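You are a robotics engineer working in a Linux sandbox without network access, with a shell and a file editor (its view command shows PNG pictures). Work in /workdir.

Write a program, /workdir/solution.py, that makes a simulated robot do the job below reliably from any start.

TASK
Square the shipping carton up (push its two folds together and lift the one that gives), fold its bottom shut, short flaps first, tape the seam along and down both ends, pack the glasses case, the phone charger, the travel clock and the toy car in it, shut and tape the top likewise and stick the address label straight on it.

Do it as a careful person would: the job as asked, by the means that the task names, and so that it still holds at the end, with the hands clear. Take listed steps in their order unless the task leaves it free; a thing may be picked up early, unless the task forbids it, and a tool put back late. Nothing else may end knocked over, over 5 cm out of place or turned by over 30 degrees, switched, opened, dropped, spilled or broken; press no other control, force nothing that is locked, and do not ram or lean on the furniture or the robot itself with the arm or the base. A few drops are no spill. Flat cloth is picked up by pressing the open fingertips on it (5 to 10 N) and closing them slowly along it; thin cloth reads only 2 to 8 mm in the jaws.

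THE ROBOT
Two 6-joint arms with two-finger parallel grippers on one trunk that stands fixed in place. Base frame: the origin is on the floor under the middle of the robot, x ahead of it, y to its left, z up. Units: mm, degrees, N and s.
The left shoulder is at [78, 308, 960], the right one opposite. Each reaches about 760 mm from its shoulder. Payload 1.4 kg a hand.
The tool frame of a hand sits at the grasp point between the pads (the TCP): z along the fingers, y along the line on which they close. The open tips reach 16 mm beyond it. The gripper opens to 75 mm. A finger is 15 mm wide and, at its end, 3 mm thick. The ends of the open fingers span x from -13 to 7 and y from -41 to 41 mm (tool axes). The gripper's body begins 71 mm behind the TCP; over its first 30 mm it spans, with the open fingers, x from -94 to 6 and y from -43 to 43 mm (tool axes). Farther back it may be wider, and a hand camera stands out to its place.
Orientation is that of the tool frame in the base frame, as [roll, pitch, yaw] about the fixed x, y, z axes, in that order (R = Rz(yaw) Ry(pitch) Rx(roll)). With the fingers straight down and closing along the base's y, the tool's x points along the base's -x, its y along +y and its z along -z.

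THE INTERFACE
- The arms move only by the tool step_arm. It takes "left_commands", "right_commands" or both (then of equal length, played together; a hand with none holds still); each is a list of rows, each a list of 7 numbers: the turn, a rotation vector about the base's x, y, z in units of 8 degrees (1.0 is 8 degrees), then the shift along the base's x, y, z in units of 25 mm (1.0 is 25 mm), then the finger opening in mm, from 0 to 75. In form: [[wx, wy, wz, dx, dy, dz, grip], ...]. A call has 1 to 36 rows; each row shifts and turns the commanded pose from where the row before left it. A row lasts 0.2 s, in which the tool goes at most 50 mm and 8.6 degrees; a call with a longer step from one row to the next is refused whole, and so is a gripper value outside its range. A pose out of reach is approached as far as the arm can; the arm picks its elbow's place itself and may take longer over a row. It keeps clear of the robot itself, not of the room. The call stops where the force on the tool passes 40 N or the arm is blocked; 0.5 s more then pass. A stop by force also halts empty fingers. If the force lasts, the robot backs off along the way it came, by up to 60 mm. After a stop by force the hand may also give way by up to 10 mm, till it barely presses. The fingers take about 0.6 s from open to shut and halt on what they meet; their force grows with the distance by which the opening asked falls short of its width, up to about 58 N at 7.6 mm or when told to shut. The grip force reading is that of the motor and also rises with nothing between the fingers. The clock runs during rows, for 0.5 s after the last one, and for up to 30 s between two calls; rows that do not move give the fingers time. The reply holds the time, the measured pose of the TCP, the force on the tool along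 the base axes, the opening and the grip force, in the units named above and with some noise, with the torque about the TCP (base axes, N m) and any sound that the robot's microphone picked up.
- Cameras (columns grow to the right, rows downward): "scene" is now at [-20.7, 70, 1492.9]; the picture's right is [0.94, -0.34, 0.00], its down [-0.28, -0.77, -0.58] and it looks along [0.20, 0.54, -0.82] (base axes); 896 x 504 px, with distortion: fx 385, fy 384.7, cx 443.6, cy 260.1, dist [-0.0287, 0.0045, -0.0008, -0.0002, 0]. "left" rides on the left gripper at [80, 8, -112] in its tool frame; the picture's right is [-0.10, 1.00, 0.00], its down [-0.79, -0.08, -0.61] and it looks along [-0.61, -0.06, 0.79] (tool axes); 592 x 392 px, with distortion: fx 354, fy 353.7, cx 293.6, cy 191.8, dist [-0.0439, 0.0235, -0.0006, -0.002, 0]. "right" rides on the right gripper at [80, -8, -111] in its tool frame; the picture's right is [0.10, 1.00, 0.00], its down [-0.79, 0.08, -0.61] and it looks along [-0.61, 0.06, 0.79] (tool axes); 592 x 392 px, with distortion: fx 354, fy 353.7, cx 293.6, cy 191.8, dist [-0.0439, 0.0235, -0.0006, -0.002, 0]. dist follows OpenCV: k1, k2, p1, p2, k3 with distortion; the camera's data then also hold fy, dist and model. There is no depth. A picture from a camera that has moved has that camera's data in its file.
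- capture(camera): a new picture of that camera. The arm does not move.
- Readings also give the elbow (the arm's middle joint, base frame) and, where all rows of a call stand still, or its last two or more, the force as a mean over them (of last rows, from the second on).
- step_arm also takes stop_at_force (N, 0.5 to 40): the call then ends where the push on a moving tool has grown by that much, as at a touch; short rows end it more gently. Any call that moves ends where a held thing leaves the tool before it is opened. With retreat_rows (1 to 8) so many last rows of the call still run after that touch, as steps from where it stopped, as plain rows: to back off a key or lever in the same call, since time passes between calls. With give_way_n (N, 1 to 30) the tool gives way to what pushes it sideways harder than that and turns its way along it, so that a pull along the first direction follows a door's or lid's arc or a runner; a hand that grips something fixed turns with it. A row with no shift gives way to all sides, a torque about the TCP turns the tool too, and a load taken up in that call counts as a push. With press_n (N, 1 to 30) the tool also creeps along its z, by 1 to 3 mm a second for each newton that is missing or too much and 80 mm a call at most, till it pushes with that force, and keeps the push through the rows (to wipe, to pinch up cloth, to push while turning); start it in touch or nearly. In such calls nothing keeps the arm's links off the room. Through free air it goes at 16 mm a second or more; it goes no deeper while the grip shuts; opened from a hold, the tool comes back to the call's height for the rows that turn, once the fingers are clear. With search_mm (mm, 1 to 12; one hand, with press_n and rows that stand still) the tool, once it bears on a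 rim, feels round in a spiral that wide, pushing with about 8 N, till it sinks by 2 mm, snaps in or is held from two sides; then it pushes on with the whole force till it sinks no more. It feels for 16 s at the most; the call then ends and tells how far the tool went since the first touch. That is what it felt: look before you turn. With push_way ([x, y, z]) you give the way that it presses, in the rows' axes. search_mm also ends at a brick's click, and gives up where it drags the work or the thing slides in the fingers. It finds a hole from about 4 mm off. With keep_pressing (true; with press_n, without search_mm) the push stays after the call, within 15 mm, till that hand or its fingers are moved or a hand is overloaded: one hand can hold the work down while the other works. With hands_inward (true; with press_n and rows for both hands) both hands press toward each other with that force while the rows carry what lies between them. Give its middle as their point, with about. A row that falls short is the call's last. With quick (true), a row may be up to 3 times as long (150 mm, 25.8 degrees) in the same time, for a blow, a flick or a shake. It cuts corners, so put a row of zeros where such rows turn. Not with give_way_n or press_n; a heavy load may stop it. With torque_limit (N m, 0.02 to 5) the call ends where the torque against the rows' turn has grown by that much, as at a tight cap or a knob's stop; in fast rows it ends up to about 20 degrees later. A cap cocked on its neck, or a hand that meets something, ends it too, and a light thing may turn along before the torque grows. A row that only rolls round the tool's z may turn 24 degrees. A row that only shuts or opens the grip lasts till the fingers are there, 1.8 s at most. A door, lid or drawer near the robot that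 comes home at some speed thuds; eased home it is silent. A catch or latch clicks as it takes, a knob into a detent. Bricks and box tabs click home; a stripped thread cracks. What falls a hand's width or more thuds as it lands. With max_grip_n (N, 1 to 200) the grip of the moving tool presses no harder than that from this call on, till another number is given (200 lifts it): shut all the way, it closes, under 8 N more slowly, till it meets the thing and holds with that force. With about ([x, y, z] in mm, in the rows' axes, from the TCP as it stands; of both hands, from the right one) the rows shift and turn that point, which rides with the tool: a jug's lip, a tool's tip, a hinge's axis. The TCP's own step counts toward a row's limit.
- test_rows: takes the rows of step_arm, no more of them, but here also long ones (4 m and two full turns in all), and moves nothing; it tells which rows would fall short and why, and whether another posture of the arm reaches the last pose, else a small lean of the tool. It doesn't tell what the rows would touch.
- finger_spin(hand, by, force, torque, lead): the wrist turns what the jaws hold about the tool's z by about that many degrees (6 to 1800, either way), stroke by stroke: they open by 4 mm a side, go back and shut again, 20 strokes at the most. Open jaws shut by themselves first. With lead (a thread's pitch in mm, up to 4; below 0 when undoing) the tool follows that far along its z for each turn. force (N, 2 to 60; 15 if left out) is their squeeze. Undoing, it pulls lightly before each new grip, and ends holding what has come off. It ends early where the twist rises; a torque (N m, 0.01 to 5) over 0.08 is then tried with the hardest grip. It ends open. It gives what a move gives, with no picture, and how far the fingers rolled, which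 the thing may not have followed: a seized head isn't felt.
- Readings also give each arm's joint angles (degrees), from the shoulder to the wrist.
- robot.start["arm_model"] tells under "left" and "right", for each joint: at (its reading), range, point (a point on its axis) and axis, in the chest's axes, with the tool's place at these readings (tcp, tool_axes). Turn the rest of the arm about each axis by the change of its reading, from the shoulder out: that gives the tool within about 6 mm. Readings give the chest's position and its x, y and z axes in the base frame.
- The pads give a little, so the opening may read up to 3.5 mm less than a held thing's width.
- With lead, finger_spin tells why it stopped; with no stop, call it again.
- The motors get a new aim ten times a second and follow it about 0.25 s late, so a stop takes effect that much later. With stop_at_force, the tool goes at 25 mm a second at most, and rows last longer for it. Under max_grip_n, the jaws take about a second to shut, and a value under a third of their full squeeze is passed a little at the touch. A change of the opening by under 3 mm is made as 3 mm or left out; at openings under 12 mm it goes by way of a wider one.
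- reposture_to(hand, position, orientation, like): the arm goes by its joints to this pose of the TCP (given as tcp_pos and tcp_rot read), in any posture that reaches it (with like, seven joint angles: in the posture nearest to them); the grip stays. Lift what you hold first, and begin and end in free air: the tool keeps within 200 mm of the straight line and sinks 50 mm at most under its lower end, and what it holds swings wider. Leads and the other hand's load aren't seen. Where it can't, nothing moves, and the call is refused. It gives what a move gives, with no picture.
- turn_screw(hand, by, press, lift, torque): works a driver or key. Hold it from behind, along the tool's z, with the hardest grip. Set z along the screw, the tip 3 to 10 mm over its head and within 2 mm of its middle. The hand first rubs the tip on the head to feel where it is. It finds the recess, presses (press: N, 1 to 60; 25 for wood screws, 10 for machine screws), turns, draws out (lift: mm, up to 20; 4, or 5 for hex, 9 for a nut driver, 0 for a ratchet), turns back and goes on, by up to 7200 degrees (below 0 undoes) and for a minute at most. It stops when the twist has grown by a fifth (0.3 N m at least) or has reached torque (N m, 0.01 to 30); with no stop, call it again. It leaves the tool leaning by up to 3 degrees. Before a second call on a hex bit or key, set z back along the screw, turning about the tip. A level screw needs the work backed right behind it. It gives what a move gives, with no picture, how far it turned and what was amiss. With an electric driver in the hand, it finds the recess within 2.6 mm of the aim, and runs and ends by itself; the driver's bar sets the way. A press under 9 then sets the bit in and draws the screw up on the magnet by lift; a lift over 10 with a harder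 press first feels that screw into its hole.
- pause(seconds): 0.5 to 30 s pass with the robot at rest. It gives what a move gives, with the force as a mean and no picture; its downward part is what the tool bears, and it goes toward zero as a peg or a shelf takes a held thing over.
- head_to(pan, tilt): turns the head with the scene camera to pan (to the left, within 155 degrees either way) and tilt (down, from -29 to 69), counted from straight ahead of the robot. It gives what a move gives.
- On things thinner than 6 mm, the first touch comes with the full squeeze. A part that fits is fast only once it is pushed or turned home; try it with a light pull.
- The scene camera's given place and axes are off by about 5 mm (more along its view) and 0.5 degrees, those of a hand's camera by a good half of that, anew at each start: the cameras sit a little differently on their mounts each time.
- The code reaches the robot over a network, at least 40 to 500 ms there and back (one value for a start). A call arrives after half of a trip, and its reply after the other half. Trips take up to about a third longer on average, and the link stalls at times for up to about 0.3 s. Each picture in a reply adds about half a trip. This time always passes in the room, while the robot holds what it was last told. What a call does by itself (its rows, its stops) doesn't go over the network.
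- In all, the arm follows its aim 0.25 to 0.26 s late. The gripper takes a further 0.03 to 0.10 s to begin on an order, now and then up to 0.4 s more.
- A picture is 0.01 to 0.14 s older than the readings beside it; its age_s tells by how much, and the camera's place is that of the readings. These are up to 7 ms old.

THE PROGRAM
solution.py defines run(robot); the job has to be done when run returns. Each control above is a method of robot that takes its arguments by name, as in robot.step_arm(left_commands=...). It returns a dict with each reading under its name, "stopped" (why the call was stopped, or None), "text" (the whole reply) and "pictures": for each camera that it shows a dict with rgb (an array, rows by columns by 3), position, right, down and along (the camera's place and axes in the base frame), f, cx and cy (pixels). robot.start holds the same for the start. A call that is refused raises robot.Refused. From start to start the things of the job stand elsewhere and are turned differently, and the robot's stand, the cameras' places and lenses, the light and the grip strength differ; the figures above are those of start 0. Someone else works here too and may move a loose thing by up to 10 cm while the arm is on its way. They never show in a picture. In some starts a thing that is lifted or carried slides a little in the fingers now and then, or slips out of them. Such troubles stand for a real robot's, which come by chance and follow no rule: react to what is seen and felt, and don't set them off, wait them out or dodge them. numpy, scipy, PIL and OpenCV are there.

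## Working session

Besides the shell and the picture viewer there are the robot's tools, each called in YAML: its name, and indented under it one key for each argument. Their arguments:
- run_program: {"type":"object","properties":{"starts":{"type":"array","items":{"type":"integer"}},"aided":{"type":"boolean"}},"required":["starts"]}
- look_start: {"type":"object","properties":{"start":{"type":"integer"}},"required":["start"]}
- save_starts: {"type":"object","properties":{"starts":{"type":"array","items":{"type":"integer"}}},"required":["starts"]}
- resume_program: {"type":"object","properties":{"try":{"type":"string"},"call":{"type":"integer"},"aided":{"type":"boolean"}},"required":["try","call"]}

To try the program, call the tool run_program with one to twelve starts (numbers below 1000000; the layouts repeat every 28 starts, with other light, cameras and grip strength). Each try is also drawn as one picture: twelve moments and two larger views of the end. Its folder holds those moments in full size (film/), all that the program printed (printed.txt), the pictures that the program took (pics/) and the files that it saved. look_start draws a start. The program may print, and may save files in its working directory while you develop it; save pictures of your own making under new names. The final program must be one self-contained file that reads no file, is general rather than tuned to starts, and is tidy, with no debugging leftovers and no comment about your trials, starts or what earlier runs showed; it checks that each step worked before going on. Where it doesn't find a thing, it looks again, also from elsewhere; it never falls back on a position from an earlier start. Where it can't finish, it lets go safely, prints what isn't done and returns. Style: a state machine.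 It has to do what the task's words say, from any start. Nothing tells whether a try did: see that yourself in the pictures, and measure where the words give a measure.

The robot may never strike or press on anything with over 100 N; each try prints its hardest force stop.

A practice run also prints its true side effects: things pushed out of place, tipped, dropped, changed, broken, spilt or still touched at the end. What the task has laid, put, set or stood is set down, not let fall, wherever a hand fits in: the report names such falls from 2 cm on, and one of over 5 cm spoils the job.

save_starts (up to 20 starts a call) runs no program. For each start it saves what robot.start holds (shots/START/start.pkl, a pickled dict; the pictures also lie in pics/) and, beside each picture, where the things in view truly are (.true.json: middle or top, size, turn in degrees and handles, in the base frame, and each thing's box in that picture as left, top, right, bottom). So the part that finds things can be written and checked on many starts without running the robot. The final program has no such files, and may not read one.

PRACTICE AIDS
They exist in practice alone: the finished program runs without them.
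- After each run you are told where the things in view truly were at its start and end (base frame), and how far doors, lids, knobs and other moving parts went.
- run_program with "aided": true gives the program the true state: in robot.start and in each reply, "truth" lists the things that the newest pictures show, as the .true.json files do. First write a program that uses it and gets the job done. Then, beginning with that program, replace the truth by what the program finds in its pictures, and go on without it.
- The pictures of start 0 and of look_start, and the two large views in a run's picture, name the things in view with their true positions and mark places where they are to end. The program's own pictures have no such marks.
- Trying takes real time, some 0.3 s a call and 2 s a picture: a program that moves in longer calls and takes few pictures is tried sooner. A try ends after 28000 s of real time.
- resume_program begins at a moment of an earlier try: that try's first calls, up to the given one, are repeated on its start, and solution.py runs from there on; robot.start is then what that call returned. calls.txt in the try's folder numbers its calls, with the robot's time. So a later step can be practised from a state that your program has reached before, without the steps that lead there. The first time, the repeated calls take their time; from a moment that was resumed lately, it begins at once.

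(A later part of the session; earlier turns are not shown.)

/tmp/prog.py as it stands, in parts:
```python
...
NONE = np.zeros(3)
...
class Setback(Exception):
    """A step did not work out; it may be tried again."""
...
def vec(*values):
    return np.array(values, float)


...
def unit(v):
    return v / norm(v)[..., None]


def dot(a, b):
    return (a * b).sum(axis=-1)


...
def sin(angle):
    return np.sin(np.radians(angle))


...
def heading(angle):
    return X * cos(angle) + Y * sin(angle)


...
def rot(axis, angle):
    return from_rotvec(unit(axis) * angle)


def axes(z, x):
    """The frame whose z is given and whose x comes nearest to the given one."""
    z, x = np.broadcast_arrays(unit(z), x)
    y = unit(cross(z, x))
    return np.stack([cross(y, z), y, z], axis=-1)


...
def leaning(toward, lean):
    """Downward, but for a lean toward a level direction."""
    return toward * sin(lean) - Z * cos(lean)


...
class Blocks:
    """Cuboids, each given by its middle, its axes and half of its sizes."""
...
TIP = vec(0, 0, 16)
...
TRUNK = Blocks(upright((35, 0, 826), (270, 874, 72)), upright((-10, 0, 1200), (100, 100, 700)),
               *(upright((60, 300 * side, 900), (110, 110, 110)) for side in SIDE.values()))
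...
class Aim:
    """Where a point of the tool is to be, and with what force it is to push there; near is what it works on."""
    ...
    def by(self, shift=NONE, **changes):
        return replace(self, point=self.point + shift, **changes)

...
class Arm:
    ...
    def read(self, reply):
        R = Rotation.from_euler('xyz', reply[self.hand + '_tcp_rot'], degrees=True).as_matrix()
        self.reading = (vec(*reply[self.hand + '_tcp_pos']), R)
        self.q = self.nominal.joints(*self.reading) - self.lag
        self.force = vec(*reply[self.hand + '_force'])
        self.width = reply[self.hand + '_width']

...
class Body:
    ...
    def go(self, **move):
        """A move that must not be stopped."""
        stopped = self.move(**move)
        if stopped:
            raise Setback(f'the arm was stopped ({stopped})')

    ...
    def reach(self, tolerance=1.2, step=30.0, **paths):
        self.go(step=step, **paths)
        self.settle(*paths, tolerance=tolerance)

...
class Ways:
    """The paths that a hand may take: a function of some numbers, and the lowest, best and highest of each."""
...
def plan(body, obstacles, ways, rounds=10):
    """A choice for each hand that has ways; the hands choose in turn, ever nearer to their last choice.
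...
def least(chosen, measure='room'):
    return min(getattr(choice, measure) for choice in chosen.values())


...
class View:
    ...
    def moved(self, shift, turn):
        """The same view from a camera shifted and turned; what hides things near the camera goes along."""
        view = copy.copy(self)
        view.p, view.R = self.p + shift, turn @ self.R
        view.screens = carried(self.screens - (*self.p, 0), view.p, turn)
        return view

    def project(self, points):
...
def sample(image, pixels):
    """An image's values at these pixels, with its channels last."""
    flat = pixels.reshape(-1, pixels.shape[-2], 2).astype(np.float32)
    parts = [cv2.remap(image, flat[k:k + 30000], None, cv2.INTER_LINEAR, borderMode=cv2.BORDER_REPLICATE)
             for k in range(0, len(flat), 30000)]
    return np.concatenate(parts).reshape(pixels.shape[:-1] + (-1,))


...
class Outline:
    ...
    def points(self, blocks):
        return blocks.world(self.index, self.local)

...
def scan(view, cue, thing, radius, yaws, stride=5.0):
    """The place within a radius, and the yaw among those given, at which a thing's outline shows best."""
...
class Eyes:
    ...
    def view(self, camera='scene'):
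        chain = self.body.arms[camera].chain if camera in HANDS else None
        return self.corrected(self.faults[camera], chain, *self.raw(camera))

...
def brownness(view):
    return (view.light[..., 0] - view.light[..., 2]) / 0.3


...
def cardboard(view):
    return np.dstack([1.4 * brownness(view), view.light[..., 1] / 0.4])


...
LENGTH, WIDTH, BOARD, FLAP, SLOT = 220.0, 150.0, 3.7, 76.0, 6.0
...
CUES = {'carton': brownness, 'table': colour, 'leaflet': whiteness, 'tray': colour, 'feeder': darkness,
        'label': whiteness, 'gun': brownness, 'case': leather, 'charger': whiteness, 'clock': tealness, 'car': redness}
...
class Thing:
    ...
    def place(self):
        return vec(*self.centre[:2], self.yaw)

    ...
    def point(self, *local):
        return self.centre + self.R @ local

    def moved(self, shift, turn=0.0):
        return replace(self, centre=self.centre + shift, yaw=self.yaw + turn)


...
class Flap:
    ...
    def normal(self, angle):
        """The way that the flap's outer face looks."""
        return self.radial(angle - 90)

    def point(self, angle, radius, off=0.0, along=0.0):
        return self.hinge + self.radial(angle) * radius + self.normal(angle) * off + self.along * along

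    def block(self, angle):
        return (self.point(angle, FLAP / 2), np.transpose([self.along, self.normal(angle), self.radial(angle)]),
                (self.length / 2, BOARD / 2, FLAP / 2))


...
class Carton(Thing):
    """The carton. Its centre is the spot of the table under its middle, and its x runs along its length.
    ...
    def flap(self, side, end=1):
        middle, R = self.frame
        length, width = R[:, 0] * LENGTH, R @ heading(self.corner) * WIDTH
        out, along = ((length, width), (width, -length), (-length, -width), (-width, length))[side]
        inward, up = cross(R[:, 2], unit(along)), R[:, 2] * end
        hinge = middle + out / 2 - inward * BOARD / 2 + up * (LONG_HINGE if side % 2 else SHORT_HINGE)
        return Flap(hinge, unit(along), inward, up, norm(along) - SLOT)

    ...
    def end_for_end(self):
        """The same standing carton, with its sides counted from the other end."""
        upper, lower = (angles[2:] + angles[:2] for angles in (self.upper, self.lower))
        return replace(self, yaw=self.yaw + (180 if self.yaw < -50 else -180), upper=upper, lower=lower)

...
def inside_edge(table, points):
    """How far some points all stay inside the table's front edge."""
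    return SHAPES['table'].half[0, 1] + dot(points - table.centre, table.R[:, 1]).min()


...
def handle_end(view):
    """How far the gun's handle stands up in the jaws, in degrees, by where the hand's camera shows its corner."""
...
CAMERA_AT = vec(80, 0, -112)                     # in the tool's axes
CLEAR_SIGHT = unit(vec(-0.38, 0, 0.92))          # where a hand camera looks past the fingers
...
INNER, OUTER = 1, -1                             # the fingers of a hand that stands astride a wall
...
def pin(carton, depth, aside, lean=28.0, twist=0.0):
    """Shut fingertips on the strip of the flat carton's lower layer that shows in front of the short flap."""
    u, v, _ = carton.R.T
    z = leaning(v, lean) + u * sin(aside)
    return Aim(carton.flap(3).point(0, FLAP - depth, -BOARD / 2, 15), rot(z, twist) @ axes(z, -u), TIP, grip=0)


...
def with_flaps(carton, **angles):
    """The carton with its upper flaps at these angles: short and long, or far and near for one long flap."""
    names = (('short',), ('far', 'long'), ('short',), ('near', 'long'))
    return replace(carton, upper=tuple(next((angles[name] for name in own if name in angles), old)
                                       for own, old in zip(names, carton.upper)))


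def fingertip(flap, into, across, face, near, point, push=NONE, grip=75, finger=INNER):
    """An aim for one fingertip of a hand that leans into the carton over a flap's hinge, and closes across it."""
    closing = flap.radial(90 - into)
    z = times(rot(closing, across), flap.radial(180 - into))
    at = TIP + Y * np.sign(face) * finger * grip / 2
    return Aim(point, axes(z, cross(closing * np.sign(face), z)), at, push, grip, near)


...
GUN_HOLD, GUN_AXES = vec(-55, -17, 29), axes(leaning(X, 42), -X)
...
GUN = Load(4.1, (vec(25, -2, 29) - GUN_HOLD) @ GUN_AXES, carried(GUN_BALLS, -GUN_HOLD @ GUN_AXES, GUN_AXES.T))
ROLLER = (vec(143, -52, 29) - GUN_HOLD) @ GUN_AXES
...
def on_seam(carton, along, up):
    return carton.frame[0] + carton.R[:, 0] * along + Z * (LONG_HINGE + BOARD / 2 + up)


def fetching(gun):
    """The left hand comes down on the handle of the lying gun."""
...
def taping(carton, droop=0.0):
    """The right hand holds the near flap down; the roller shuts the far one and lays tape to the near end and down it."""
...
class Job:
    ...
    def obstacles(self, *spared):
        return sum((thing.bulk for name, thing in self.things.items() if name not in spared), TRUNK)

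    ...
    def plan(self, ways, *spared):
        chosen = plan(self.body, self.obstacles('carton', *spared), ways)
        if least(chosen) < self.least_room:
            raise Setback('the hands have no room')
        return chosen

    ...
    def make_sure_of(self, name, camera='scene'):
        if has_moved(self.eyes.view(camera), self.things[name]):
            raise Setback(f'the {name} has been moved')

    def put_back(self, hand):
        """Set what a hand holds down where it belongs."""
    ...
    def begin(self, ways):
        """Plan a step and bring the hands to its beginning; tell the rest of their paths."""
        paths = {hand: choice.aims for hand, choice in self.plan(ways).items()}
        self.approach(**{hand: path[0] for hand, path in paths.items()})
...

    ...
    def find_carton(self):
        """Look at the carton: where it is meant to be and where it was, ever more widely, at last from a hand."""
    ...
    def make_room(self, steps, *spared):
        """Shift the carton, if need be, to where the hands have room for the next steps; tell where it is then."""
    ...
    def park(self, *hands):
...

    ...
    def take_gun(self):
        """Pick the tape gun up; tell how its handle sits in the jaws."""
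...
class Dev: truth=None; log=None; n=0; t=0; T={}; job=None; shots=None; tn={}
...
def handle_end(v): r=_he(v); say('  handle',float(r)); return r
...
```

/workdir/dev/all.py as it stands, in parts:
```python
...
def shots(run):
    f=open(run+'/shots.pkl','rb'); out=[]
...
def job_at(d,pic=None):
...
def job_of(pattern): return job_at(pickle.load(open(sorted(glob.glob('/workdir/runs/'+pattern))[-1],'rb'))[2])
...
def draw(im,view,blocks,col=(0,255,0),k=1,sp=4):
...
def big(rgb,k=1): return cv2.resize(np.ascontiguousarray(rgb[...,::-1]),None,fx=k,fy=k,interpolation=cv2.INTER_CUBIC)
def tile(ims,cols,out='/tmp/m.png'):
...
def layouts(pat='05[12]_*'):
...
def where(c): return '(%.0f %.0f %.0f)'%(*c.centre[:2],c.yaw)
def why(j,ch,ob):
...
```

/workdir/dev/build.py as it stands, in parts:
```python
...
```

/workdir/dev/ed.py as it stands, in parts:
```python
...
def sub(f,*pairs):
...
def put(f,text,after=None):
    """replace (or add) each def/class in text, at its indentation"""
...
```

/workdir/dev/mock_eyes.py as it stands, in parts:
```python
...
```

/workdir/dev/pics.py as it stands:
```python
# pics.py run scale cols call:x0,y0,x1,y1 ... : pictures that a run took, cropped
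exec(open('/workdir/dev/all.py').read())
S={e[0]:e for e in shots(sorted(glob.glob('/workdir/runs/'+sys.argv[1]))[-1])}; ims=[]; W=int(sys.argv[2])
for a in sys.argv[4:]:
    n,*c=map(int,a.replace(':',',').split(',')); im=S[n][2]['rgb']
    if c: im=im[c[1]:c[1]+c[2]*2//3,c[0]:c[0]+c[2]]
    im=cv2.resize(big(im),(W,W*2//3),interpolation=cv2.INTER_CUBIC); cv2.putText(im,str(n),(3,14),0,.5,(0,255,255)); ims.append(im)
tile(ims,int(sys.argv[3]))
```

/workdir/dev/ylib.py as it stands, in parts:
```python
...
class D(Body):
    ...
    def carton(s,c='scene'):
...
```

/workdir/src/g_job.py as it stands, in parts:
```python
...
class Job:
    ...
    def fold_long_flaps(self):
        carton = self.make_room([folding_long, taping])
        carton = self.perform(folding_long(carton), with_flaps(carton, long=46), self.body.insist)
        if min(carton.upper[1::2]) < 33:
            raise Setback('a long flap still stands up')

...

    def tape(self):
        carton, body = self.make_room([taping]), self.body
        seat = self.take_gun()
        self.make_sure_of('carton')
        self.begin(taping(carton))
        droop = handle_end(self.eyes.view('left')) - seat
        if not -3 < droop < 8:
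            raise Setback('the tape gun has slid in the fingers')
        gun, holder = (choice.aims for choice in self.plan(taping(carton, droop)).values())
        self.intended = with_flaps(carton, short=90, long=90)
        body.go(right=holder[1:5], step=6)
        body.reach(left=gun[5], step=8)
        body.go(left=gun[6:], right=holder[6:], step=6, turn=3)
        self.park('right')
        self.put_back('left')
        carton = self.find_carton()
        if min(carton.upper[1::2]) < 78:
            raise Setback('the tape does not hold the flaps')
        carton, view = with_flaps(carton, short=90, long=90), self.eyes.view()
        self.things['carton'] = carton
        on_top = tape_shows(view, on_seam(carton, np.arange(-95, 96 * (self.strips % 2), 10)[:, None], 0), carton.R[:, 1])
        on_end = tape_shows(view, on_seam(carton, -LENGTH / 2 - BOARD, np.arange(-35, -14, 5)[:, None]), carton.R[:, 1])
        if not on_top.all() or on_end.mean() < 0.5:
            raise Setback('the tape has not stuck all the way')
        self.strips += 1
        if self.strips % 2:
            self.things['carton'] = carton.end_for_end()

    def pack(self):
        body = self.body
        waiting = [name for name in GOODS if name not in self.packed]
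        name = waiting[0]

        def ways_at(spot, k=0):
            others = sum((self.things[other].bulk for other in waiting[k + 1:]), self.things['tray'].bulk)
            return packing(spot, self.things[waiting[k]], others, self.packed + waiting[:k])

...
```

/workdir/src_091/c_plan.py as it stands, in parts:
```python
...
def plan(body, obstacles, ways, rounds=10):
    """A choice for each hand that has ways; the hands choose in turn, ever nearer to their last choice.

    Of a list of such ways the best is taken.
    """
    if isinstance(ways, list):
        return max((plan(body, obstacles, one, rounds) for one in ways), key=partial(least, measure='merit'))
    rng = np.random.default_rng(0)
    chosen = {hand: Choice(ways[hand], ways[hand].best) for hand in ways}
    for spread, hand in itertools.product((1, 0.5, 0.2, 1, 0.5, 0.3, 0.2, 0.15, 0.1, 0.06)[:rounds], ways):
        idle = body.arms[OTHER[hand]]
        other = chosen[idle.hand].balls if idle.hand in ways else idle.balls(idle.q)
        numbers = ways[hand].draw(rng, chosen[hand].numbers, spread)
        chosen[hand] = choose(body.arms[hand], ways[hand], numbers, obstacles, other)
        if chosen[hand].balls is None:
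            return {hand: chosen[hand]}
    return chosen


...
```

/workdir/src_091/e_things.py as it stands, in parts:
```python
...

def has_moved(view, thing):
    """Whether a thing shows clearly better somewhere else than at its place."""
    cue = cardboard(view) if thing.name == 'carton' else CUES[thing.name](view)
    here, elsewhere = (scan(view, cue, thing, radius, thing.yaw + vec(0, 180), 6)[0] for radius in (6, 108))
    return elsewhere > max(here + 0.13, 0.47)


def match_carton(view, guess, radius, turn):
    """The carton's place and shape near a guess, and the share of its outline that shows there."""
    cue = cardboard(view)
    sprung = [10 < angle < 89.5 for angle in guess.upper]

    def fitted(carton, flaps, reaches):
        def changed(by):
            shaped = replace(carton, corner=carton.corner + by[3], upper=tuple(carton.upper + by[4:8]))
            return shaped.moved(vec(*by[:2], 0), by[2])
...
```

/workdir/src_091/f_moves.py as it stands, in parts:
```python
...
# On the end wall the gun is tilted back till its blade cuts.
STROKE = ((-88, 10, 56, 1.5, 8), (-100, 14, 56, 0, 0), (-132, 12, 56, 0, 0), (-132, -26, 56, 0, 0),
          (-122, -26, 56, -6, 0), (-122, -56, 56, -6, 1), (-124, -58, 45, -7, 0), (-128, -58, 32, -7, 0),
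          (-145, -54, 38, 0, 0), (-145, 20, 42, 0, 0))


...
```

```bash
cd /workdir && sed -n '/== tip_over/,$p' runs/091_start41/log.txt | grep -v " insi \| back " | sed 's/the commanded pose.*//; s/ err.*//; s/ t [0-9.]* cpu.*//' | cut -c1-130 | head -60
```

```text
== tip_over 90
  plan r 10/3 [ 37  32   0  -4 -10]
94 perf r -1,-1,-2 p0 w40 rw=86 C=412,119,742/-45/0
  seen 97 (409 115 -48.7) L c86 [0 0 0 0] -> (417 120 -44.9) L c87 [0 0 0 0] 0.89
  seen 97 (452 105 -118.5) L c86 [0 0 0 0] -> (412 104 -133.7) L c89 [0 0 0 0] 0.45
  plan l 25/22 [-15 -25   0  -9  -1]
102 perf l -1,-4,2 p0 w40  C=358,70,866/-46/90
  seen 104 (417 120 -44.9) S c90 [0 0 0 0] -> (416 125 -45.8) S c85 [0 0 0 0] 0.73
  seen 104 (417 120 -44.9) L c87 [0 0 0 0] -> (461 161 -50.1) L c89 [0 0 0 0] 0.40
== fold_short_flaps 104
  plan l 25/25 [ -4 -10   0   1   0] r 25/23 [-5 39  0  1  0]
109 perf l 0,-1,-1 p0 w40 r 0,0,0 p0 w40 rw=89 C=361,66,866/-45/90
  seen 111 (416 125 -45.8) S c90 [0 0 0 0] -> (415 124 -44.9) S c87 [0 0 0 0] 0.79
  seen 111 (416 125 -45.8) S c85 [0 0 0 0] -> (415 124 -44.9) S c87 [0 0 0 0] 0.79
  plan l 18/17 [11 21  0] r 17/14 [ 12 -36   0]
  seen 132 (415 124 -44.9) S c90 [89  0 89  0] -> (413 126 -45.0) S c90 [90  0 82  0] 0.71
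  seen 132 (415 124 -44.9) S c87 [0 0 0 0] -> (409 127 -44.6) S c89 [0 0 0 0] 0.65
== fold_long_flaps 132
  plan l 14/11 [27 31  0] r 14/13 [24 -1  0]
  seen 160 (413 126 -45.0) S c90 [90 46 82 46] -> (411 123 -44.4) S c90 [90 52 -4 49] 0.78
  seen 160 (413 126 -45.0) S c90 [90  0 82  0] -> (417 124 -46.1) S c90 [90  0 -6  0] 0.45
== fold_short_flaps 160
  plan l 13/10 [29 -9  0] r 18/13 [ 49 -45   0]
168 perf l 0,4,-2 p0 w75 r -2,0,-1 p0 w75 kbf=52 fbf=36 rbf=93 C=272,3,866/-74/90
  seen 171 (357 18 -62.0) S c90 [90 52 -4 49] -> (347 26 -74.0) S c90 [90 51 -4 40] 0.76
  seen 171 (411 123 -44.4) S c90 [90 52 -4 49] -> (449 137 -39.8) S c90 [90 43 -4 50] 0.26
  plan l 13/10 [29 -9  0] r 17/16 [ 42 -13   0]
177 perf l 3,-4,4 p0 w75 r 0,1,2 p0 w75 kbf=53 fbf=36 rbf=93 C=292,-19,866/-65/90
  seen 180 (357 18 -62.0) S c90 [90 52 -4 49] -> (361 18 -63.9) S c90 [90 51 -4 40] 0.83
  seen 180 (347 26 -74.0) S c90 [90 51 -4 40] -> (361 18 -63.9) S c90 [90 51 -4 40] 0.82
  plan l 13/10 [29 -9  0] r 18/17 [ 40 -14   0]
188 perf l 1,1,1 p0 w75 r -1,1,1 p0 w75 kbf=53 fbf=36 rbf=93 C=292,-18,866/-65/90
  seen 191 (357 18 -62.0) S c90 [90 52 -4 49] -> (361 19 -64.1) S c90 [90 51 -4 40] 0.73
  seen 191 (361 18 -63.9) S c90 [90 51 -4 40] -> (361 19 -64.1) S c90 [90 51 -4 40] 0.72
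  plan l 13/10 [29 -9  0] r 17/17 [ 42 -14   0]
197 perf l 0,0,-1 p0 w75 r 1,1,1 p0 w75 kbf=53 fbf=36 rbf=93 C=292,-17,866/-65/90
  seen 200 (357 18 -62.0) S c90 [90 52 -4 49] -> (362 19 -64.4) S c90 [90 52 -4 40] 0.74
  seen 200 (361 19 -64.1) S c90 [90 51 -4 40] -> (362 19 -64.4) S c90 [90 52 -4 40] 0.73
  plan l 13/10 [29 -9  0] r 18/17 [ 42 -14   0]
204 perf l 0,0,0 p0 w75 r 1,1,3 p0 w75 kbf=53 fbf=36 rbf=93 C=292,-16,866/-66/90
  seen 207 (357 18 -62.0) S c90 [90 52 -4 49] -> (362 20 -64.7) S c90 [90 52 -4 40] 0.77
  seen 207 (362 19 -64.4) S c90 [90 52 -4 40] -> (362 20 -64.7) S c90 [90 52 -4 40] 0.77
SETBACK the hands have no room ['fold_short_flaps', 'perform', 'begin', 'g', 'plan']
== recover 207
  seen 211 (362 20 -64.7) S c90 [90 52 -4 40] -> (361 20 -64.8) S c90 [90 52 -4 40] 0.75
== fold_short_flaps 211
  plan l 13/10 [29 -6  0] r 18/17 [ 40 -14   0]
217 perf l 2,2,-2 p0 w75 r 1,2,0 p0 w75 kbf=53 fbf=36 rbf=93 C=308,-26,866/-69/90
  seen 220 (372 3 -63.9) S c90 [90 52 -4 40] -> (380 5 -68.3) S c90 [90 52 -4 41] 0.77
  seen 220 (361 20 -64.8) S c90 [90 52 -4 40] -> (380 5 -68.3) S c90 [90 52 -4 41] 0.77
  plan l 13/10 [29 -6  0] r 17/16 [ 39 -13   0]
225 perf l 1,0,-3 p0 w75 r 1,1,0 p0 w75 kbf=54 fbf=40 rbf=93 C=306,-24,866/-69/90
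  seen 228 (372 3 -63.9) S c90 [90 52 -4 40] -> (377 10 -67.2) S c90 [90 52 -4 43] 0.79
  seen 228 (380 5 -68.3) S c90 [90 52 -4 41] -> (377 10 -67.3) S c90 [90 51 -4 43] 0.77
  plan l 13/10 [29 -6  0] r 16/15 [ 40 -12   0]
232 perf l 1,0,-4 p0 w75 r 1,2,1 p0 w75 kbf=53 fbf=39 rbf=93 C=307,-23,866/-68/90
  seen 235 (372 3 -63.9) S c90 [90 52 -4 40] -> (377 11 -66.8) S c90 [90 52 -4 42] 0.81
  seen 235 (377 10 -67.2) S c90 [90 52 -4 43] -> (377 11 -66.8) S c90 [90 52 -4 42] 0.81
  plan l 13/10 [29 -6  0] r 16/16 [ 43 -13   0]
239 perf l 1,1,-3 p0 w75 r 1,2,1 p0 w75 kbf=55 fbf=39 rbf=93 C=308,-27,866/-68/90
```

```bash
cd /workdir && cat > /tmp/t1.py <<'E'
exec(open('/workdir/dev/all.py').read())
ims=[]; Dev.log=open('/dev/null','w')
S={e[0]:e for e in shots('runs/091_start47')}
e=S[58]; j=job_at(e[3],e[2]); v=j.eyes.view(); c=j.things['carton']; im=big(e[2]['rgb'],1); draw(im,v,j.things['table'].blocks); 
P=pin(c,-16,0).point; print(P,inside_edge(j.things['table'],P[None]),j.things['table'])
cv2.circle(im,tuple(v.project(P).astype(int).tolist()),2,(0,0,255),-1)
tile([im],1)
for s in range(41,53):
    for l in open('runs/091_start%d/log.txt'%s):
        if ' feel l' in l: j=job_of('091_start%d/s*square_up*'%s); print(s,l[:50].strip(),'edge %.0f'%inside_edge(j.things['table'],pin(j.things['carton'],-16,0).point[None])); break
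E
python3 /tmp/t1.py
```

```text
[395.8 214.  743.7] -5.189132088715269 Thing(name='table', centre=array([810.2, 103.5, 740. ]), yaw=np.float64(-90.4369511020153))
41 56 feel l -11,4,2 p4 w0 r -5,-4,4 p4 w75  C=426,91 edge 36
42 60 feel l -7,4,1 p4 w0 r -8,-5,4 p4 w75 edge 1
43 83 feel l -5,2,1 p4 w0 r -7,1,8 p4 w74  C=448,253, edge 163
44 63 feel l -8,3,-1 p4 w0 r -7,-2,5 p4 w74 edge 0
45 58 feel l -5,7,3 p4 w0 r -4,0,1 p4 w75 edge 101
46 55 feel l -12,4,2 p4 w0 r -7,-2,2 p4 w75  C=489,20 edge 71
47 63 feel l -13,4,1 p4 w0 r -8,-4,3 p4 w74  C=557,21 edge 16
48 57 feel l -7,5,5 p4 w0 r -8,-3,4 p4 w75  C=546,62, edge 67
49 61 feel l -11,6,1 p4 w0 r -6,-4,2 p4 w75  C=459,24 edge 40
50 63 feel l -5,7,3 p4 w0 r 3,-2,3 p4 w75  C=446,-51, edge 25
51 61 feel l -8,8,2 p4 w0 r -6,1,1 p4 w75  C=497,-70, edge 43
52 61 feel l -8,4,0 p4 w0 r -7,-6,5 p4 w75  C=433,271 edge -20
```

View /tmp/m.png

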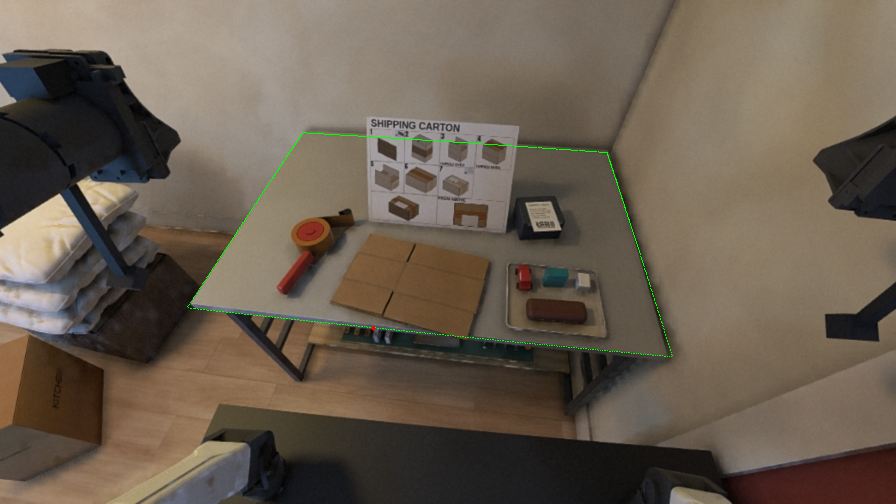

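```bash
cd /workdir; F() { grep -v " insi \| back " | sed 's/the commanded pose.*//; s/ t [0-9.]* cpu.*//' | cut -c1-${1:-130}; }; sed -n '/== fold_long/,$p' runs/091_start42/log.txt | F 150 | grep -v "plan\|found\|take\|set_\|put_" | head -24; echo; sed -n '/== tape/,$p' runs/091_start52/log.txt | F | head -14; cat runs/091_start*/settle.txt | awk '$NF>4 || $(NF-1)+0>4' | cut -c1-100 | awk '{print $2}' | sort | uniq -c
```

```text
== fold_long_flaps 142
147 perf l 0,0,2 p0 w75 r 2,0,-2 p0 w75 lbf=87 rbf=88 C=387,90,866/-47/90
  seen 150 (436 147 -42.7) S c90 [87  0 90  0] -> (433 145 -46.2) S c90 [89  0 90  0] 0.79 err [-9.  2.  1.] 0.8 lbf=87
  seen 150 (403 203 -115.2) S c90 [87  0 90  0] -> (439 197 -135.7) S c90 [-4  0 90  0] 0.38 err [ -2. 163.   1.] -88.7 lbf=87
  seen 179 (433 145 -46.2) S c90 [89 46 90 46] -> (431 147 -41.7) S c90 [82 52 90 50] 0.74 err [-7.  2.  1.] 0.3 kbf=53 fbf=46 lbf=89
  seen 179 (433 145 -46.2) S c90 [89  0 90  0] -> (438 149 -45.1) S c90 [88  0 90  0] 0.38 err [-4.  7.  1.] -3.1 kbf=53 fbf=46 lbf=89
== tape 179
184 perf l 3,0,2 p0 w75 r 0,-1,-1 p0 w75 kbf=53 fbf=46 lbf=89 rbf=88 C=456,114,866/-43/90
  seen 187 (499 171 -42.4) S c90 [82 52 90 50] -> (498 173 -42.8) S c90 [88 51 90 45] 0.91 err [-10.   2.   1.] 0.2 kbf=53 fbf=46 lbf=89
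  seen 187 (431 147 -41.7) S c90 [82 52 90 50] -> (478 160 -43.1) S c90 [81 56 90 48] 0.37 err [-31. -10.   1.] -0.1 kbf=53 fbf=46 lbf=89
  handle 7.0
  handle 6.9
213 tape r -1,-1,-6 p14 w0 kbf=53 C=459,116,866/-41/90 G[ 3. -2. -2.]
214 tape l -3,2,2 p0 w22 kbf=53 C=459,116,866/-41/90 G[ 2. -3. -1.]
  >> 218 heard: rip, rip, rip, rip
  >> 219 heard: rip, snap
220 tape l 3,2,-1 p0 w22 r 1,-2,-7 p0 w0  C=460,117,866/-46/90 G[ 2.  1. -1.]
  seen 226 (498 173 -42.8) S c90 [90 90 90 90] -> (507 172 -46.0) S c90 [90 90 90 90] 0.90 err [-9.  2.  1.] 0.0 
  seen 226 (498 173 -42.8) S c90 [88 51 90 45] -> (507 172 -46.6) S c90 [30 85 90 56] 0.79 err [-9.  2.  1.] -0.6 
SETBACK the tape does not hold the flaps ['tape']
== recover 226
  seen 230 (507 172 -46.6) S c90 [30 85 90 56] -> (507 172 -46.8) S c90 [29 72 90 57] 0.78 err [-9.  3.  1.] -0.8 
== fold_short_flaps 230
239 perf l 5,3,5 p0 w75 r 2,2,-1 p0 w75  C=389,128,866/-88/90

== tape 168
  plan l 25/23 [45 31  0] r 17/12 [33 45  0]
174 perf l 0,-2,-1 p0 w75 r 0,-4,-2 p0 w75 kbf=53 fbf=46 C=384,61,866/-41/90
  seen 177 (444 121 -40.2) S c90 [94 52 94 66] -> (444 115 -41.2) S c90 [94 52 94 66] 0.76 err [ 9. -4.  1.] -0.2 kbf=53 fbf=46
  seen 177 (439 132 -36.3) S c90 [94 52 94 66] -> (444 115 -41.2) S c90 [94 52 94 65] 0.76 err [ 9. -4.  1.] -0.2 kbf=53 fbf=46
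  plan l 25/25 [  0   0 180 230]
  found 181 gun 0.60 [-2.7 13.3] 17
SETBACK the hands have no room ['tape', 'take_gun', 'g', 'plan']
== recover 181
  seen 185 (444 115 -41.2) S c90 [94 52 94 66] -> (444 115 -41.2) S c90 [94 52 94 66] 0.76 err [ 9. -4.  1.] -0.2 kbf=53
== tape 185
  plan l 25/25 [  0   0 180 230]
  found 190 gun 0.67 [-1.1  0.9] 0
SETBACK the hands have no room ['tape', 'take_gun', 'g', 'plan']
      1 fold_short_flaps
      2 pack
      8 square_up
      3 stick_label
      5 tape
      1 tip_over
```

```bash
cd /workdir && cat > /tmp/t1.py <<'E'
exec(open('/workdir/dev/all.py').read())
Dev.log=open('/dev/null','w')
j=job_of('091_start52/s0185*')
for g in (j.things['gun'],j.gun_rest):
    ob=j.obstacles('carton','gun'); ch=plan(j.body,ob,fetching(g)); print(where(g),why(j,ch,ob))
for n,j in layouts():
    g=j.things['gun']; ob=j.obstacles('carton','gun'); ch=plan(j.body,ob,fetching(g)); r=least(ch)
    rng=np.random.default_rng(0); ok=[least(plan(j.body,ob,fetching(g.moved(vec(*rng.uniform(-70,70,2),0),rng.uniform(-25,25))),3))>0 for _ in range(20)]
    print(n,where(g),'%.0f'%r,sum(ok),end=' | ')
print()
S=shots('runs/091_start44'); e=[e for e in S if 780<e[0]<802 and e[6]=='tape'][-1]; j=job_at(e[3]); c=j.things['carton']; ob=j.obstacles('carton'); ch=plan(j.body,ob,taping(c)); print(where(c),why(j,ch,ob))
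E
python3 /tmp/t1.py; sed -n '/== tape 741/,/== tape 802/p' runs/091_start44/log.txt | grep -v "plan" | sed 's/ err.*//' | cut -c1-110 | head -8
```

```text
(364 489 23) l[ 0 60] 7:ob27@0
(367 476 6) l[ 0 60] -9:ob27@0
1 (692 105 -34) 25 14 | 2 (521 487 -9) 25 20 | 3 (458 379 -4) 25 20 | 4 (309 493 41) -13 8 | 5 (520 306 -14) 25 20 | 6 (590 306 3) 25 20 | 7 (510 490 -14) 25 20 | 8 (425 459 28) 25 20 | 9 (405 430 1) 25 16 | 10 (485 282 -5) 25 20 | 11 (523 467 -1) 25 20 | 12 (563 254 -7) 25 20 | 13 (522 316 -11) 25 20 | 14 (466 483 11) 25 20 | 15 (462 453 16) 25 20 | 16 (342 538 4) 25 20 | 17 (516 277 -4) 25 20 | 18 (434 422 7) 25 20 | 19 (614 445 -15) 25 19 | 20 (609 335 -30) 25 20 | 21 (429 513 22) 25 20 | 22 (474 213 -5) 25 20 | 23 (649 111 -34) 25 20 | 24 (357 476 6) -18 15 | 25 (519 295 6) 25 20 | 27 (549 262 -29) 25 20 | 
(458 93 -24) l[48] -12:hi3@18 3:ob32@12 | r[ 73  27  84 159] 
== tape 741 t 1788.6 cpu 358.7
747 perf l -3,-5,4 p0 w75 r 0,2,4 p0 w75 ktf=55 ftf=46 ltf=88 rtf=87 C=417,27,792/149/90
  seen 750 (458 94 -33.7) S c90 [87 51 77 48] -> (454 96 -30.6) S c90 [88 52 81 49] 0.98
  seen 750 (367 60 -23.0) S c90 [87 51 77 48] -> (417 72 -30.9) S c90 [86 47 77 78] 0.41
754 perf l -3,-3,3 p0 w75 r 0,3,0 p0 w75 ktf=55 ftf=46 ltf=88 rtf=87 C=418,26,792/149/90
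  seen 757 (458 94 -33.7) S c90 [87 51 77 48] -> (454 96 -30.4) S c90 [87 52 81 49] 0.97
  seen 757 (454 96 -30.6) S c90 [88 52 81 49] -> (454 96 -30.4) S c90 [87 52 81 49] 0.97
760 perf l -3,-4,2 p0 w75 r -2,3,0 p0 w75 ktf=56 ftf=46 ltf=88 rtf=87 C=424,25,792/152/90
```

```bash
cd /workdir; F() { grep -v " insi \| back \|plan\|seen" | sed 's/the commanded pose.*//; s/ t [0-9.]* cpu.*//; s/ rw=..//; s/ C=[^ ]*//' | cut -c1-${1:-130}; }; awk '/held thing left/{c++} c>=1' runs/091_start50/log.txt | F 170 | head -12;  grep -B4 -m1 "held thing left" runs/091_start50/log.txt | F 170; echo; sed -n '/== pack/,$p' runs/091_start51/log.txt | F 150 | head -42; python3 dev/pics.py 091_start50 400 3 $(python3 - <<'E'
exec(open('/workdir/dev/all.py').read())
print(*[e[0] for e in shots('runs/091_start50') if e[1]=='right' and e[6]=='pack'][6:9])
E
)
```

```text
  >> 401 stopped in row 5 (right hand): the held thing left the tool; 
SETBACK the arm was stopped (stopped in row 5 (right hand): the held thing left the tool; 
== recover 401
409 put_ r -4,1,-1 p0 w0 
410 put_ r 1,0,-2 p0 w70 
== pack 412
  found 415 clock 0.01 [-18.   9.] 24
  found 415 clock 0.41 [ 77.7 -18.6] -22
  found 417 clock 0.72 [ 91.8 -15.3] 159
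  found 420 clock 0.39 [ 11.4 -18.5] -1
  found 420 clock 0.37 [ 11.4 -18.5] -181
  found 422 clock 0.71 [-0.1 -0.1] -0
398 pack r -1,0,0 p0 w70 
399 set_ r -1,0,-1 p0 w56 
400 pack r 0,0,1 p0 w56  clock=199,-520,798/-117/0
  >> 401 stopped in row 5 (right hand): the held thing left the tool; 

== pack 344
  found 346 charger 0.86 [-5.5 -1.4] -0
349 pack r -1,1,1 p0 w48 case=278,-450,762/-112/0 charger=227,-342,758/-118/0 clock=193,-410,772/-109/0 car=162,-481,763/-111/0 label=401,-494,815/-12
353 set_ r 0,0,0 p0 w30 charger=227,-343,759/-118/2
354 pack r 1,0,1 p0 w30 charger=226,-343,784/-118/2
  >> 355 stopped in row 8 (right hand): the held thing left the tool; 
SETBACK the arm was stopped (stopped in row 8 (right hand): the held thing left the tool; 
== recover 355
364 put_ r -2,-1,1 p0 w0
365 put_ r 0,-1,0 p0 w48
== pack 367
  found 369 charger 0.46 [-9.3 17.6] 4
  found 369 charger 0.80 [ 61.6 -15.6] -163
  found 371 charger 0.77 [0.4 3.4] 10
375 pack r 0,2,15 p0 w48  charger=289,-355,763/-92/68
380 set_ r -6,-12,14 p0 w30  case=276,-457,762/-111/0 charger=287,-366,760/100/92 car=161,-482,763/-111/0
381 pack r -11,-4,-10 p0 w19 charger=286,-364,759/-25/90
388 pack r -3,-2,-1 p0 w0
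389 pack r -2,-1,0 p0 w0
390 pack r -6,-6,-5 p2 w0
SETBACK the charger is not in the hand ['pack', 'check_hold']
== recover 390
== pack 395
  found 399 car 0.67 [-0.2 -0.2] 5
404 pack r -2,2,-1 p0 w50 
407 set_ r 2,-3,2 p0 w31  car=166,-481,766/-112/11
408 pack r 2,-2,1 p0 w30  car=166,-481,790/-111/17
  >> 409 stopped in row 6 (right hand): the held thing left the tool; 
SETBACK the arm was stopped (stopped in row 6 (right hand): the held thing left the tool; 
```

View /tmp/m.png

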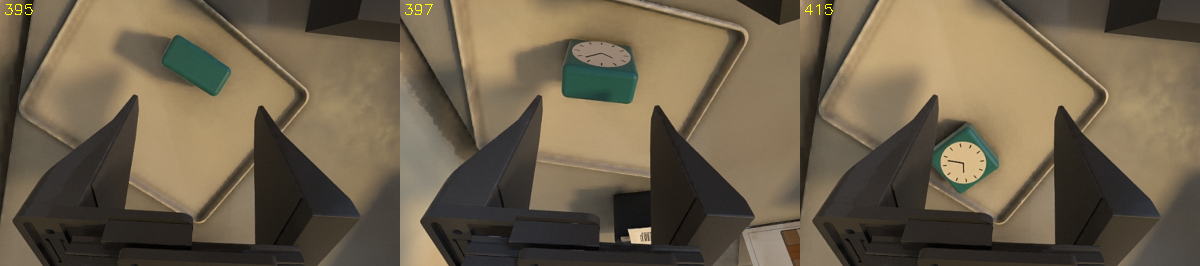

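```bash
cd /workdir && python3 - <<'E'
import sys; sys.path.insert(0,'dev')
from ed import *
sub('f_moves','''STROKE = ((-88, 10, 56, 1.5, 8), (-100, 14, 56, 0, 0), (-132, 12, 56, 0, 0), (-132, -26, 56, 0, 0),
          (-122, -26, 56, -6, 0), (-122, -56, 56, -6, 1), (-124, -58, 45, -7, 0), (-128, -58, 32, -7, 0),
          (-145, -54, 38, 0, 0), (-145, 20, 42, 0, 0))
''','''TOP_STROKE = (-88, 10, 56, 1.5, 8), (-100, 14, 56, 0, 0), (-134, 14, 56, 0, 0)
END_STROKE = (TOP_STROKE[-1], (-136, -24, 60, 0, 0), (-125, -24, 60, -9, 0), (-125, -60, 60, -9, 1.5),
              (-125, -60, 46, -8, 0), (-128, -60, 34, -7, 0), (-140, -56, 38, 0, 0), (-145, 20, 42, 0, 0))
''')
put('f_moves','''
def rolling(carton, droop, along, up, lean, forward, down):
    """The gun, which droops in the jaws, with its roller at a place by the seam, on its way toward the robot."""
    ahead, across = -carton.R[:, 0], -carton.R[:, 1]
    R = axes(across, leaning(-ahead, lean)) @ GUN_AXES @ rot(Y, -droop)
    return Aim(on_seam(carton, along, up), R, rot(Y, droop) @ ROLLER, ahead * forward - Z * down, 0)


def taping_top(carton, droop=0.0):
    """The right hand holds the near flap down; the roller shuts the far one and lays tape to the near end."""
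    shut = with_flaps(carton, short=90, long=90)
    far, near = shut.flap(1), shut.flap(3)

    def gun(lean):
        landing = [rolling(shut, droop, 22, up, lean, 0, down)
                   .by(far.point(max(angle, carton.upper[1]), FLAP) - far.point(90, FLAP))
                   for angle, up, down in ((45, 35, 0), (45, 15, 0), (60, 12, 4), (75, 12, 6), (90, 12, 11))]
        return landing[:1] * 4 + landing + [rolling(shut, droop, *stage) for stage in TOP_STROKE + TOP_STROKE[-1:]]

    def holder(along, lean, toward, roll):
        R = axes(leaning(heading(carton.yaw + toward), lean), heading(roll))
        aims = [Aim(near.point(angle, 45, off, along), R, TIP, near.normal(angle) * -force, 0,
                    shut.blocks + Blocks(near.block(angle), far.block(45)))
                for angle, off, force in ((45, 25, 0), (48, 5, 1), (62, 5, 3), (76, 5, 6), (90, 3, 14), (90, 25, 0))]
        return aims[:-1] + aims[-2:-1] * (4 + len(TOP_STROKE)) + aims[-1:]

    return {'left': Ways(gun, (40, 48, 58), load=GUN),
            'right': Ways(holder, (0, 60, 92), (0, 10, 55), (30, 90, 200), (90, 200, 330))}


def taping_end(carton, droop=0.0):
    """The right hand's outer pad backs the far end, while the roller lays the tape down the near one."""
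    shut = with_flaps(carton, short=90, long=90)
    end = shut.flap(0)

    def gun(more_lean):
        return [rolling(shut, droop, along, up, lean + more_lean, *push) for along, up, lean, *push in END_STROKE]

    def backstop(*stance):
        aims = [fingertip(end, *stance, shut.blocks, end.point(0, -20, 2 if forward else 10), end.inward * -forward,
                          finger=OUTER) for *_, forward, _ in END_STROKE]
        return [aims[0].by(Z * 40), *aims[1:-1], aims[-1].by(Z * 40)]

    return {'left': Ways(gun, (-2, 0, 3), load=GUN), 'right': Ways(backstop, (30, 38, 60), (-55, 0, 55), (-1, 0.01, 1))}


def taping(carton):
    return taping_top(carton), taping_end(carton)


def peering(hand, point, carton, slant=NONE):
    """A hand's camera looks at a point, as nearly as may be from above or at a given slant."""
    def path(tilt_x, tilt_y, roll, distance):
        R = axes(X * sin(tilt_x) + Y * sin(tilt_y) - Z + slant, heading(roll)) @ axes(CLEAR_SIGHT, X).T
        return [Aim(point, R, CAMERA_AT + CLEAR_SIGHT * distance, grip=75, near=carton.blocks)]

    return {hand: Ways(path, (-30, 0, 30), (-30, 0, 30), (0, 180, 360), (200, 230, 330))}
''')
sub('c_plan','''    Of a list of such ways the best is taken.
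    """
    if isinstance(ways, list):
        return max((plan(body, obstacles, one, rounds) for one in ways), key=partial(least, measure='merit'))
''','''    Of a list of such ways the best is taken; of a tuple, all of which are needed, the worst.
    """
    if not isinstance(ways, dict):
        plans = [plan(body, obstacles, one, rounds) for one in ways]
        return max(plans, key=partial(least, measure='merit')) if isinstance(ways, list) else min(plans, key=least)
''')
E
cat dev/mock.py | head -70; ls /tmp/mock_*_tape.pkl | wc -l
```

```text
# dry run of solution.py from a layout, on a robot that simply follows its rows: mock.py layouts [first state]
import sys,pickle,os,glob,time,traceback
exec(compile(open('/workdir/solution.py').read(),'solution.py','exec'))
class Mock:
    class Refused(Exception): pass
    def __init__(s): s.start=pickle.load(open('/workdir/shots/27/start.pkl','rb')); s.S=dict(s.start,text='',stopped=None); s.t=0
    def step_arm(s,**k):
        for h in HANDS:
            rows=k.get(h+'_commands')
            if rows is None: continue
            assert 1<=len(rows)<=36; n=len(rows)
            for r in rows: assert len(r)==7 and 0<=r[6]<=75 and norm(vec(*r[3:6]))*25<=50 and norm(vec(*r[:3]))*8<=8.6,r
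            a=Dev.job.body.arms[h]; q=a.joints(a.aim); p,R=a.nominal.pose(q+a.lag)
            if joint_room(q)<0: print('  !! joint limit',h,q,[f.name for f in traceback.extract_stack()[1:-3]])
            s.S[h+'_tcp_pos']=p; s.S[h+'_tcp_rot']=Rotation.from_matrix(R).as_euler('xyz',degrees=True); s.S[h+'_width']=max(r[6],22*(r[6]<1 and h=='left') if 'tape' in Dev.state else list(GOODS.values())[min(3,len(Dev.job.packed))].width*(r[6]<1) if Dev.state=='pack' else 0)
        s.t+=n*.2+.8; return dict(s.S)
    def capture(s,camera): return {'text':'','pictures':{camera:s.start['pictures'][camera]}}
    def __getattr__(s,n): return lambda **k: dict(s.S)
exec(open('/workdir/dev/mock_eyes.py').read())
Dev.state=''; Dev.log=open('/tmp/mock.log','w')
for n in ([int(f[-6:-4]) for f in sorted(glob.glob('/workdir/runs/layout*.pkl'))] if sys.argv[1]=='all' else map(int,sys.argv[1].split(','))):
    j=Dev.job=Job(Mock()); j.things={k:(Carton if k=='carton' else Thing)(k,*t) for k,t in pickle.load(open('/workdir/runs/layout%02d.pkl'%n,'rb')).items()}
    j.park(); j.eyes.calibrated=True; j.gun_rest=j.things['gun']; state=j.square_up; out=Dev.out=[]; t=time.time(); say('#### layout',n)
    try:
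        while state and state.__name__ not in STOP and len(out)<150: out.append('|'+''.join(w[0] for w in state.__name__.split('_'))); say('==',state.__name__); Dev.state=state.__name__; pickle.dump(freeze(),open('/tmp/mock_%d_%s.pkl'%(n,state.__name__),'wb')); state(); state=j.next_state()
    except Exception as e: out.append('SETBACK %s %s'%(e,[f.name for f in traceback.extract_tb(e.__traceback__)][1:]))
    print(n,' '.join(out),'sim %.0f cpu %.0f'%(j.robot.t,time.time()-t),flush=True)
19
```

```bash
cd /workdir && cat dev/mock_eyes.py; cat > /tmp/t1.py <<'E'
exec(open('/workdir/dev/all.py').read())
Dev.log=open('/dev/null','w')
n,j=next(layouts())
for lower in (0,90):
  print('lower',lower,' cells: top,end left,end right (room/3)')
  for x in (560,500,440,380):
    row=[]
    for yaw in (-65,-50,-35,-20):
        cells=[]
        for y in (200,130,60,-10,-80):
            c=Carton('carton',vec(x,y,740),yaw,False,90,(90,52,90,46),(lower,)*4)
            a=least(plan(j.body,TRUNK,taping_top(c),3)); ch=plan(j.body,TRUNK,taping_end(c),3); f=lambda r:'.' if r<0 else str(int(r/3))
            cells.append(f(a)+f(ch['left'].room if 'left' in ch else 27)+f(ch['right'].room if 'right' in ch else -1))
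        row.append(' '.join(cells))
    print(x,' | '.join(row))
E
time python3 /tmp/t1.py
```

```text
match_carton=lambda view,c,*a:(c,1)
_plan=Job.plan; _shift=Job.shift_carton
def _p(self,*a,**k): r=_plan(self,*a,**k); Dev.out.append('%.0f'%least(r)); return r
def _s(self,g): Dev.out.append('>(%.0f %.0f %.0f)'%(*g.centre[:2],g.yaw)); return _shift(self,g)
Job.plan=_p; Job.shift_carton=_s
_fr=find_route
def find_route(a,b,f,cl):
    r=_fr(a,b,f,cl)
    if r: return r
    else:
        print('  NOWAY',*['%s %.0f@%d'%(q.round(),c.min(),c.argmin()) for q,c in zip((a,b),cl(np.array([a,b])))],*[x.q.round() for x in Dev.job.body.arms.values()])
search=lambda view,t,*a:(1,t)
evidence=lambda *a:0
scan=lambda view,cue,t,*a:(1,t)
handle_end=lambda v:7
tape_shows=lambda v,p,a:np.ones(len(p),bool)
has_moved=lambda *a:False
lower 0  cells: top,end left,end right (room/3)
560 ... ... ... 3.8 848 | ... 3.6 888 888 888 | 89. 89. 89. 89. 69. | 39. 59. .9. ... ...
500 ... ... ... 508 888 | ... 318 878 888 888 | 89. 882 888 848 4.8 | .9. ... ... ... ...
440 ... ... ..8 858 888 | ... 5.8 888 888 888 | ... ... ... ... ... | ... ... ... ... ...
380 ... ... ... 868 888 | ... ... ... ..8 ..8 | ... ... ... ... ... | ... ... ... ... ...
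lower 90  cells: top,end left,end right (room/3)
560 ... ... ... 3.8 848 | ... 3.8 828 888 888 | 89. 89. 89. 89. 89. | 59. 69. 79. 19. ...
500 ... ... ... 508 888 | ... 3.. 8.8 858 888 | 7.. 8.8 888 888 848 | 89. 79. .9. ... ...
440 ... ... ... 6.. 808 | ... ... 8.8 858 858 | 3.8 3.8 2.8 ..8 ..8 | ... ... ... ... ...
380 ... ... ... 7.. 8.8 | ... ... ..8 ..8 ..8 | ... ... ... ... ... | ... ... ... ... ...
real	0m17.858s
user	0m16.757s
sys	0m1.056s
```

```bash
cd /workdir && python3 - <<'E'
import sys; sys.path.insert(0,'dev')
from ed import *
put('e_things','''
def has_moved(view, thing):
    """Whether a thing shows clearly better somewhere else than at its place."""
    cue, turns = (cardboard(view), vec(0)) if thing.name == 'carton' else (CUES[thing.name](view), vec(0, 180))
    here, elsewhere = (scan(view, cue, thing, radius, thing.yaw + turns, 6)[0] for radius in (6, 108))
    return elsewhere > max(here + 0.13, 0.47)


def tape_shows(view, points, across):
    """At which points the tape's deeper colour shows to both sides, against the card farther out."""
    patches = points[:, None] + across * vec(-44, -38, 38, 44, -13, -9, -5, 5, 9, 13)[:, None]
    card, one, other = (np.median(tints, axis=1)
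                        for tints in np.hsplit(sample(brownness(view), view.project(patches))[..., 0], (4, 7)))
    return np.minimum(one, other) - card > 0.35
''')
put('g_job','''
    def tape(self):
        carton, body = self.make_room([taping]), self.body
        seat = self.take_gun()
        self.make_sure_of('carton')
        self.begin(taping_top(carton))
        droop = handle_end(self.eyes.view('left')) - seat
        if not -3 < droop < 8:
            raise Setback('the tape gun has slid in the fingers')
        gun, holder = (choice.aims for choice in self.plan(taping_top(carton, droop)).values())
        self.intended = shut = with_flaps(carton, short=90, long=90)
        body.go(right=holder[1:5], step=6)
        body.reach(left=gun[5], step=8)
        body.go(left=gun[6:], right=holder[6:], step=6, turn=3)
        self.things['carton'], self.intended = shut, carton
        body.go(step=6, turn=3, **self.begin(taping_end(shut, droop)))
        self.park('right')
        self.put_back('left')
        self.check_tape(carton.upper)
        self.strips += 1
        if self.strips % 2:
            self.things['carton'] = self.things['carton'].end_for_end()

    def check_tape(self, flaps_before):
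        """See that the tape runs along the seam, as far as it should by now, and down the near end."""
        carton, view = with_flaps(self.find_carton(), short=90, long=90), self.eyes.view()
        along, across, _ = carton.R.T
        on_top = tape_shows(view, on_seam(carton, np.arange(-100, 101 * (self.strips % 2), 10)[:, None], 0), across)
        self.things['carton'] = carton if on_top.mean() > 0.4 else replace(carton, upper=flaps_before)
        end = on_seam(carton, -LENGTH / 2 - BOARD, np.arange(-45, -9, 5)[:, None])
        if dot(unit(end[0] - view.p), along) < 0.2:
            self.begin(peering('left', end[-1], self.things['carton'], along))
            view = self.eyes.view('left')
        if not on_top.all() or tape_shows(view, end, across).mean() < 0.8:
            raise Setback('the tape has not stuck all the way')
''')
sub('g_job',"with_flaps(carton, long=46), self.body.insist)","with_flaps(carton, short=90, long=46), self.body.insist)")
E
python3 dev/build.py RESUME='091_start44/s0178*,091_start44/s0387*,091_start45/s0276*,091_start49/s0469*' STOP=tip_over,stick_label STRICT=1 FILM=tape && python3 dev/mock.py 2 2>&1 | tail -3
```

```text
2 |su 17 sim 65 cpu 1
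```

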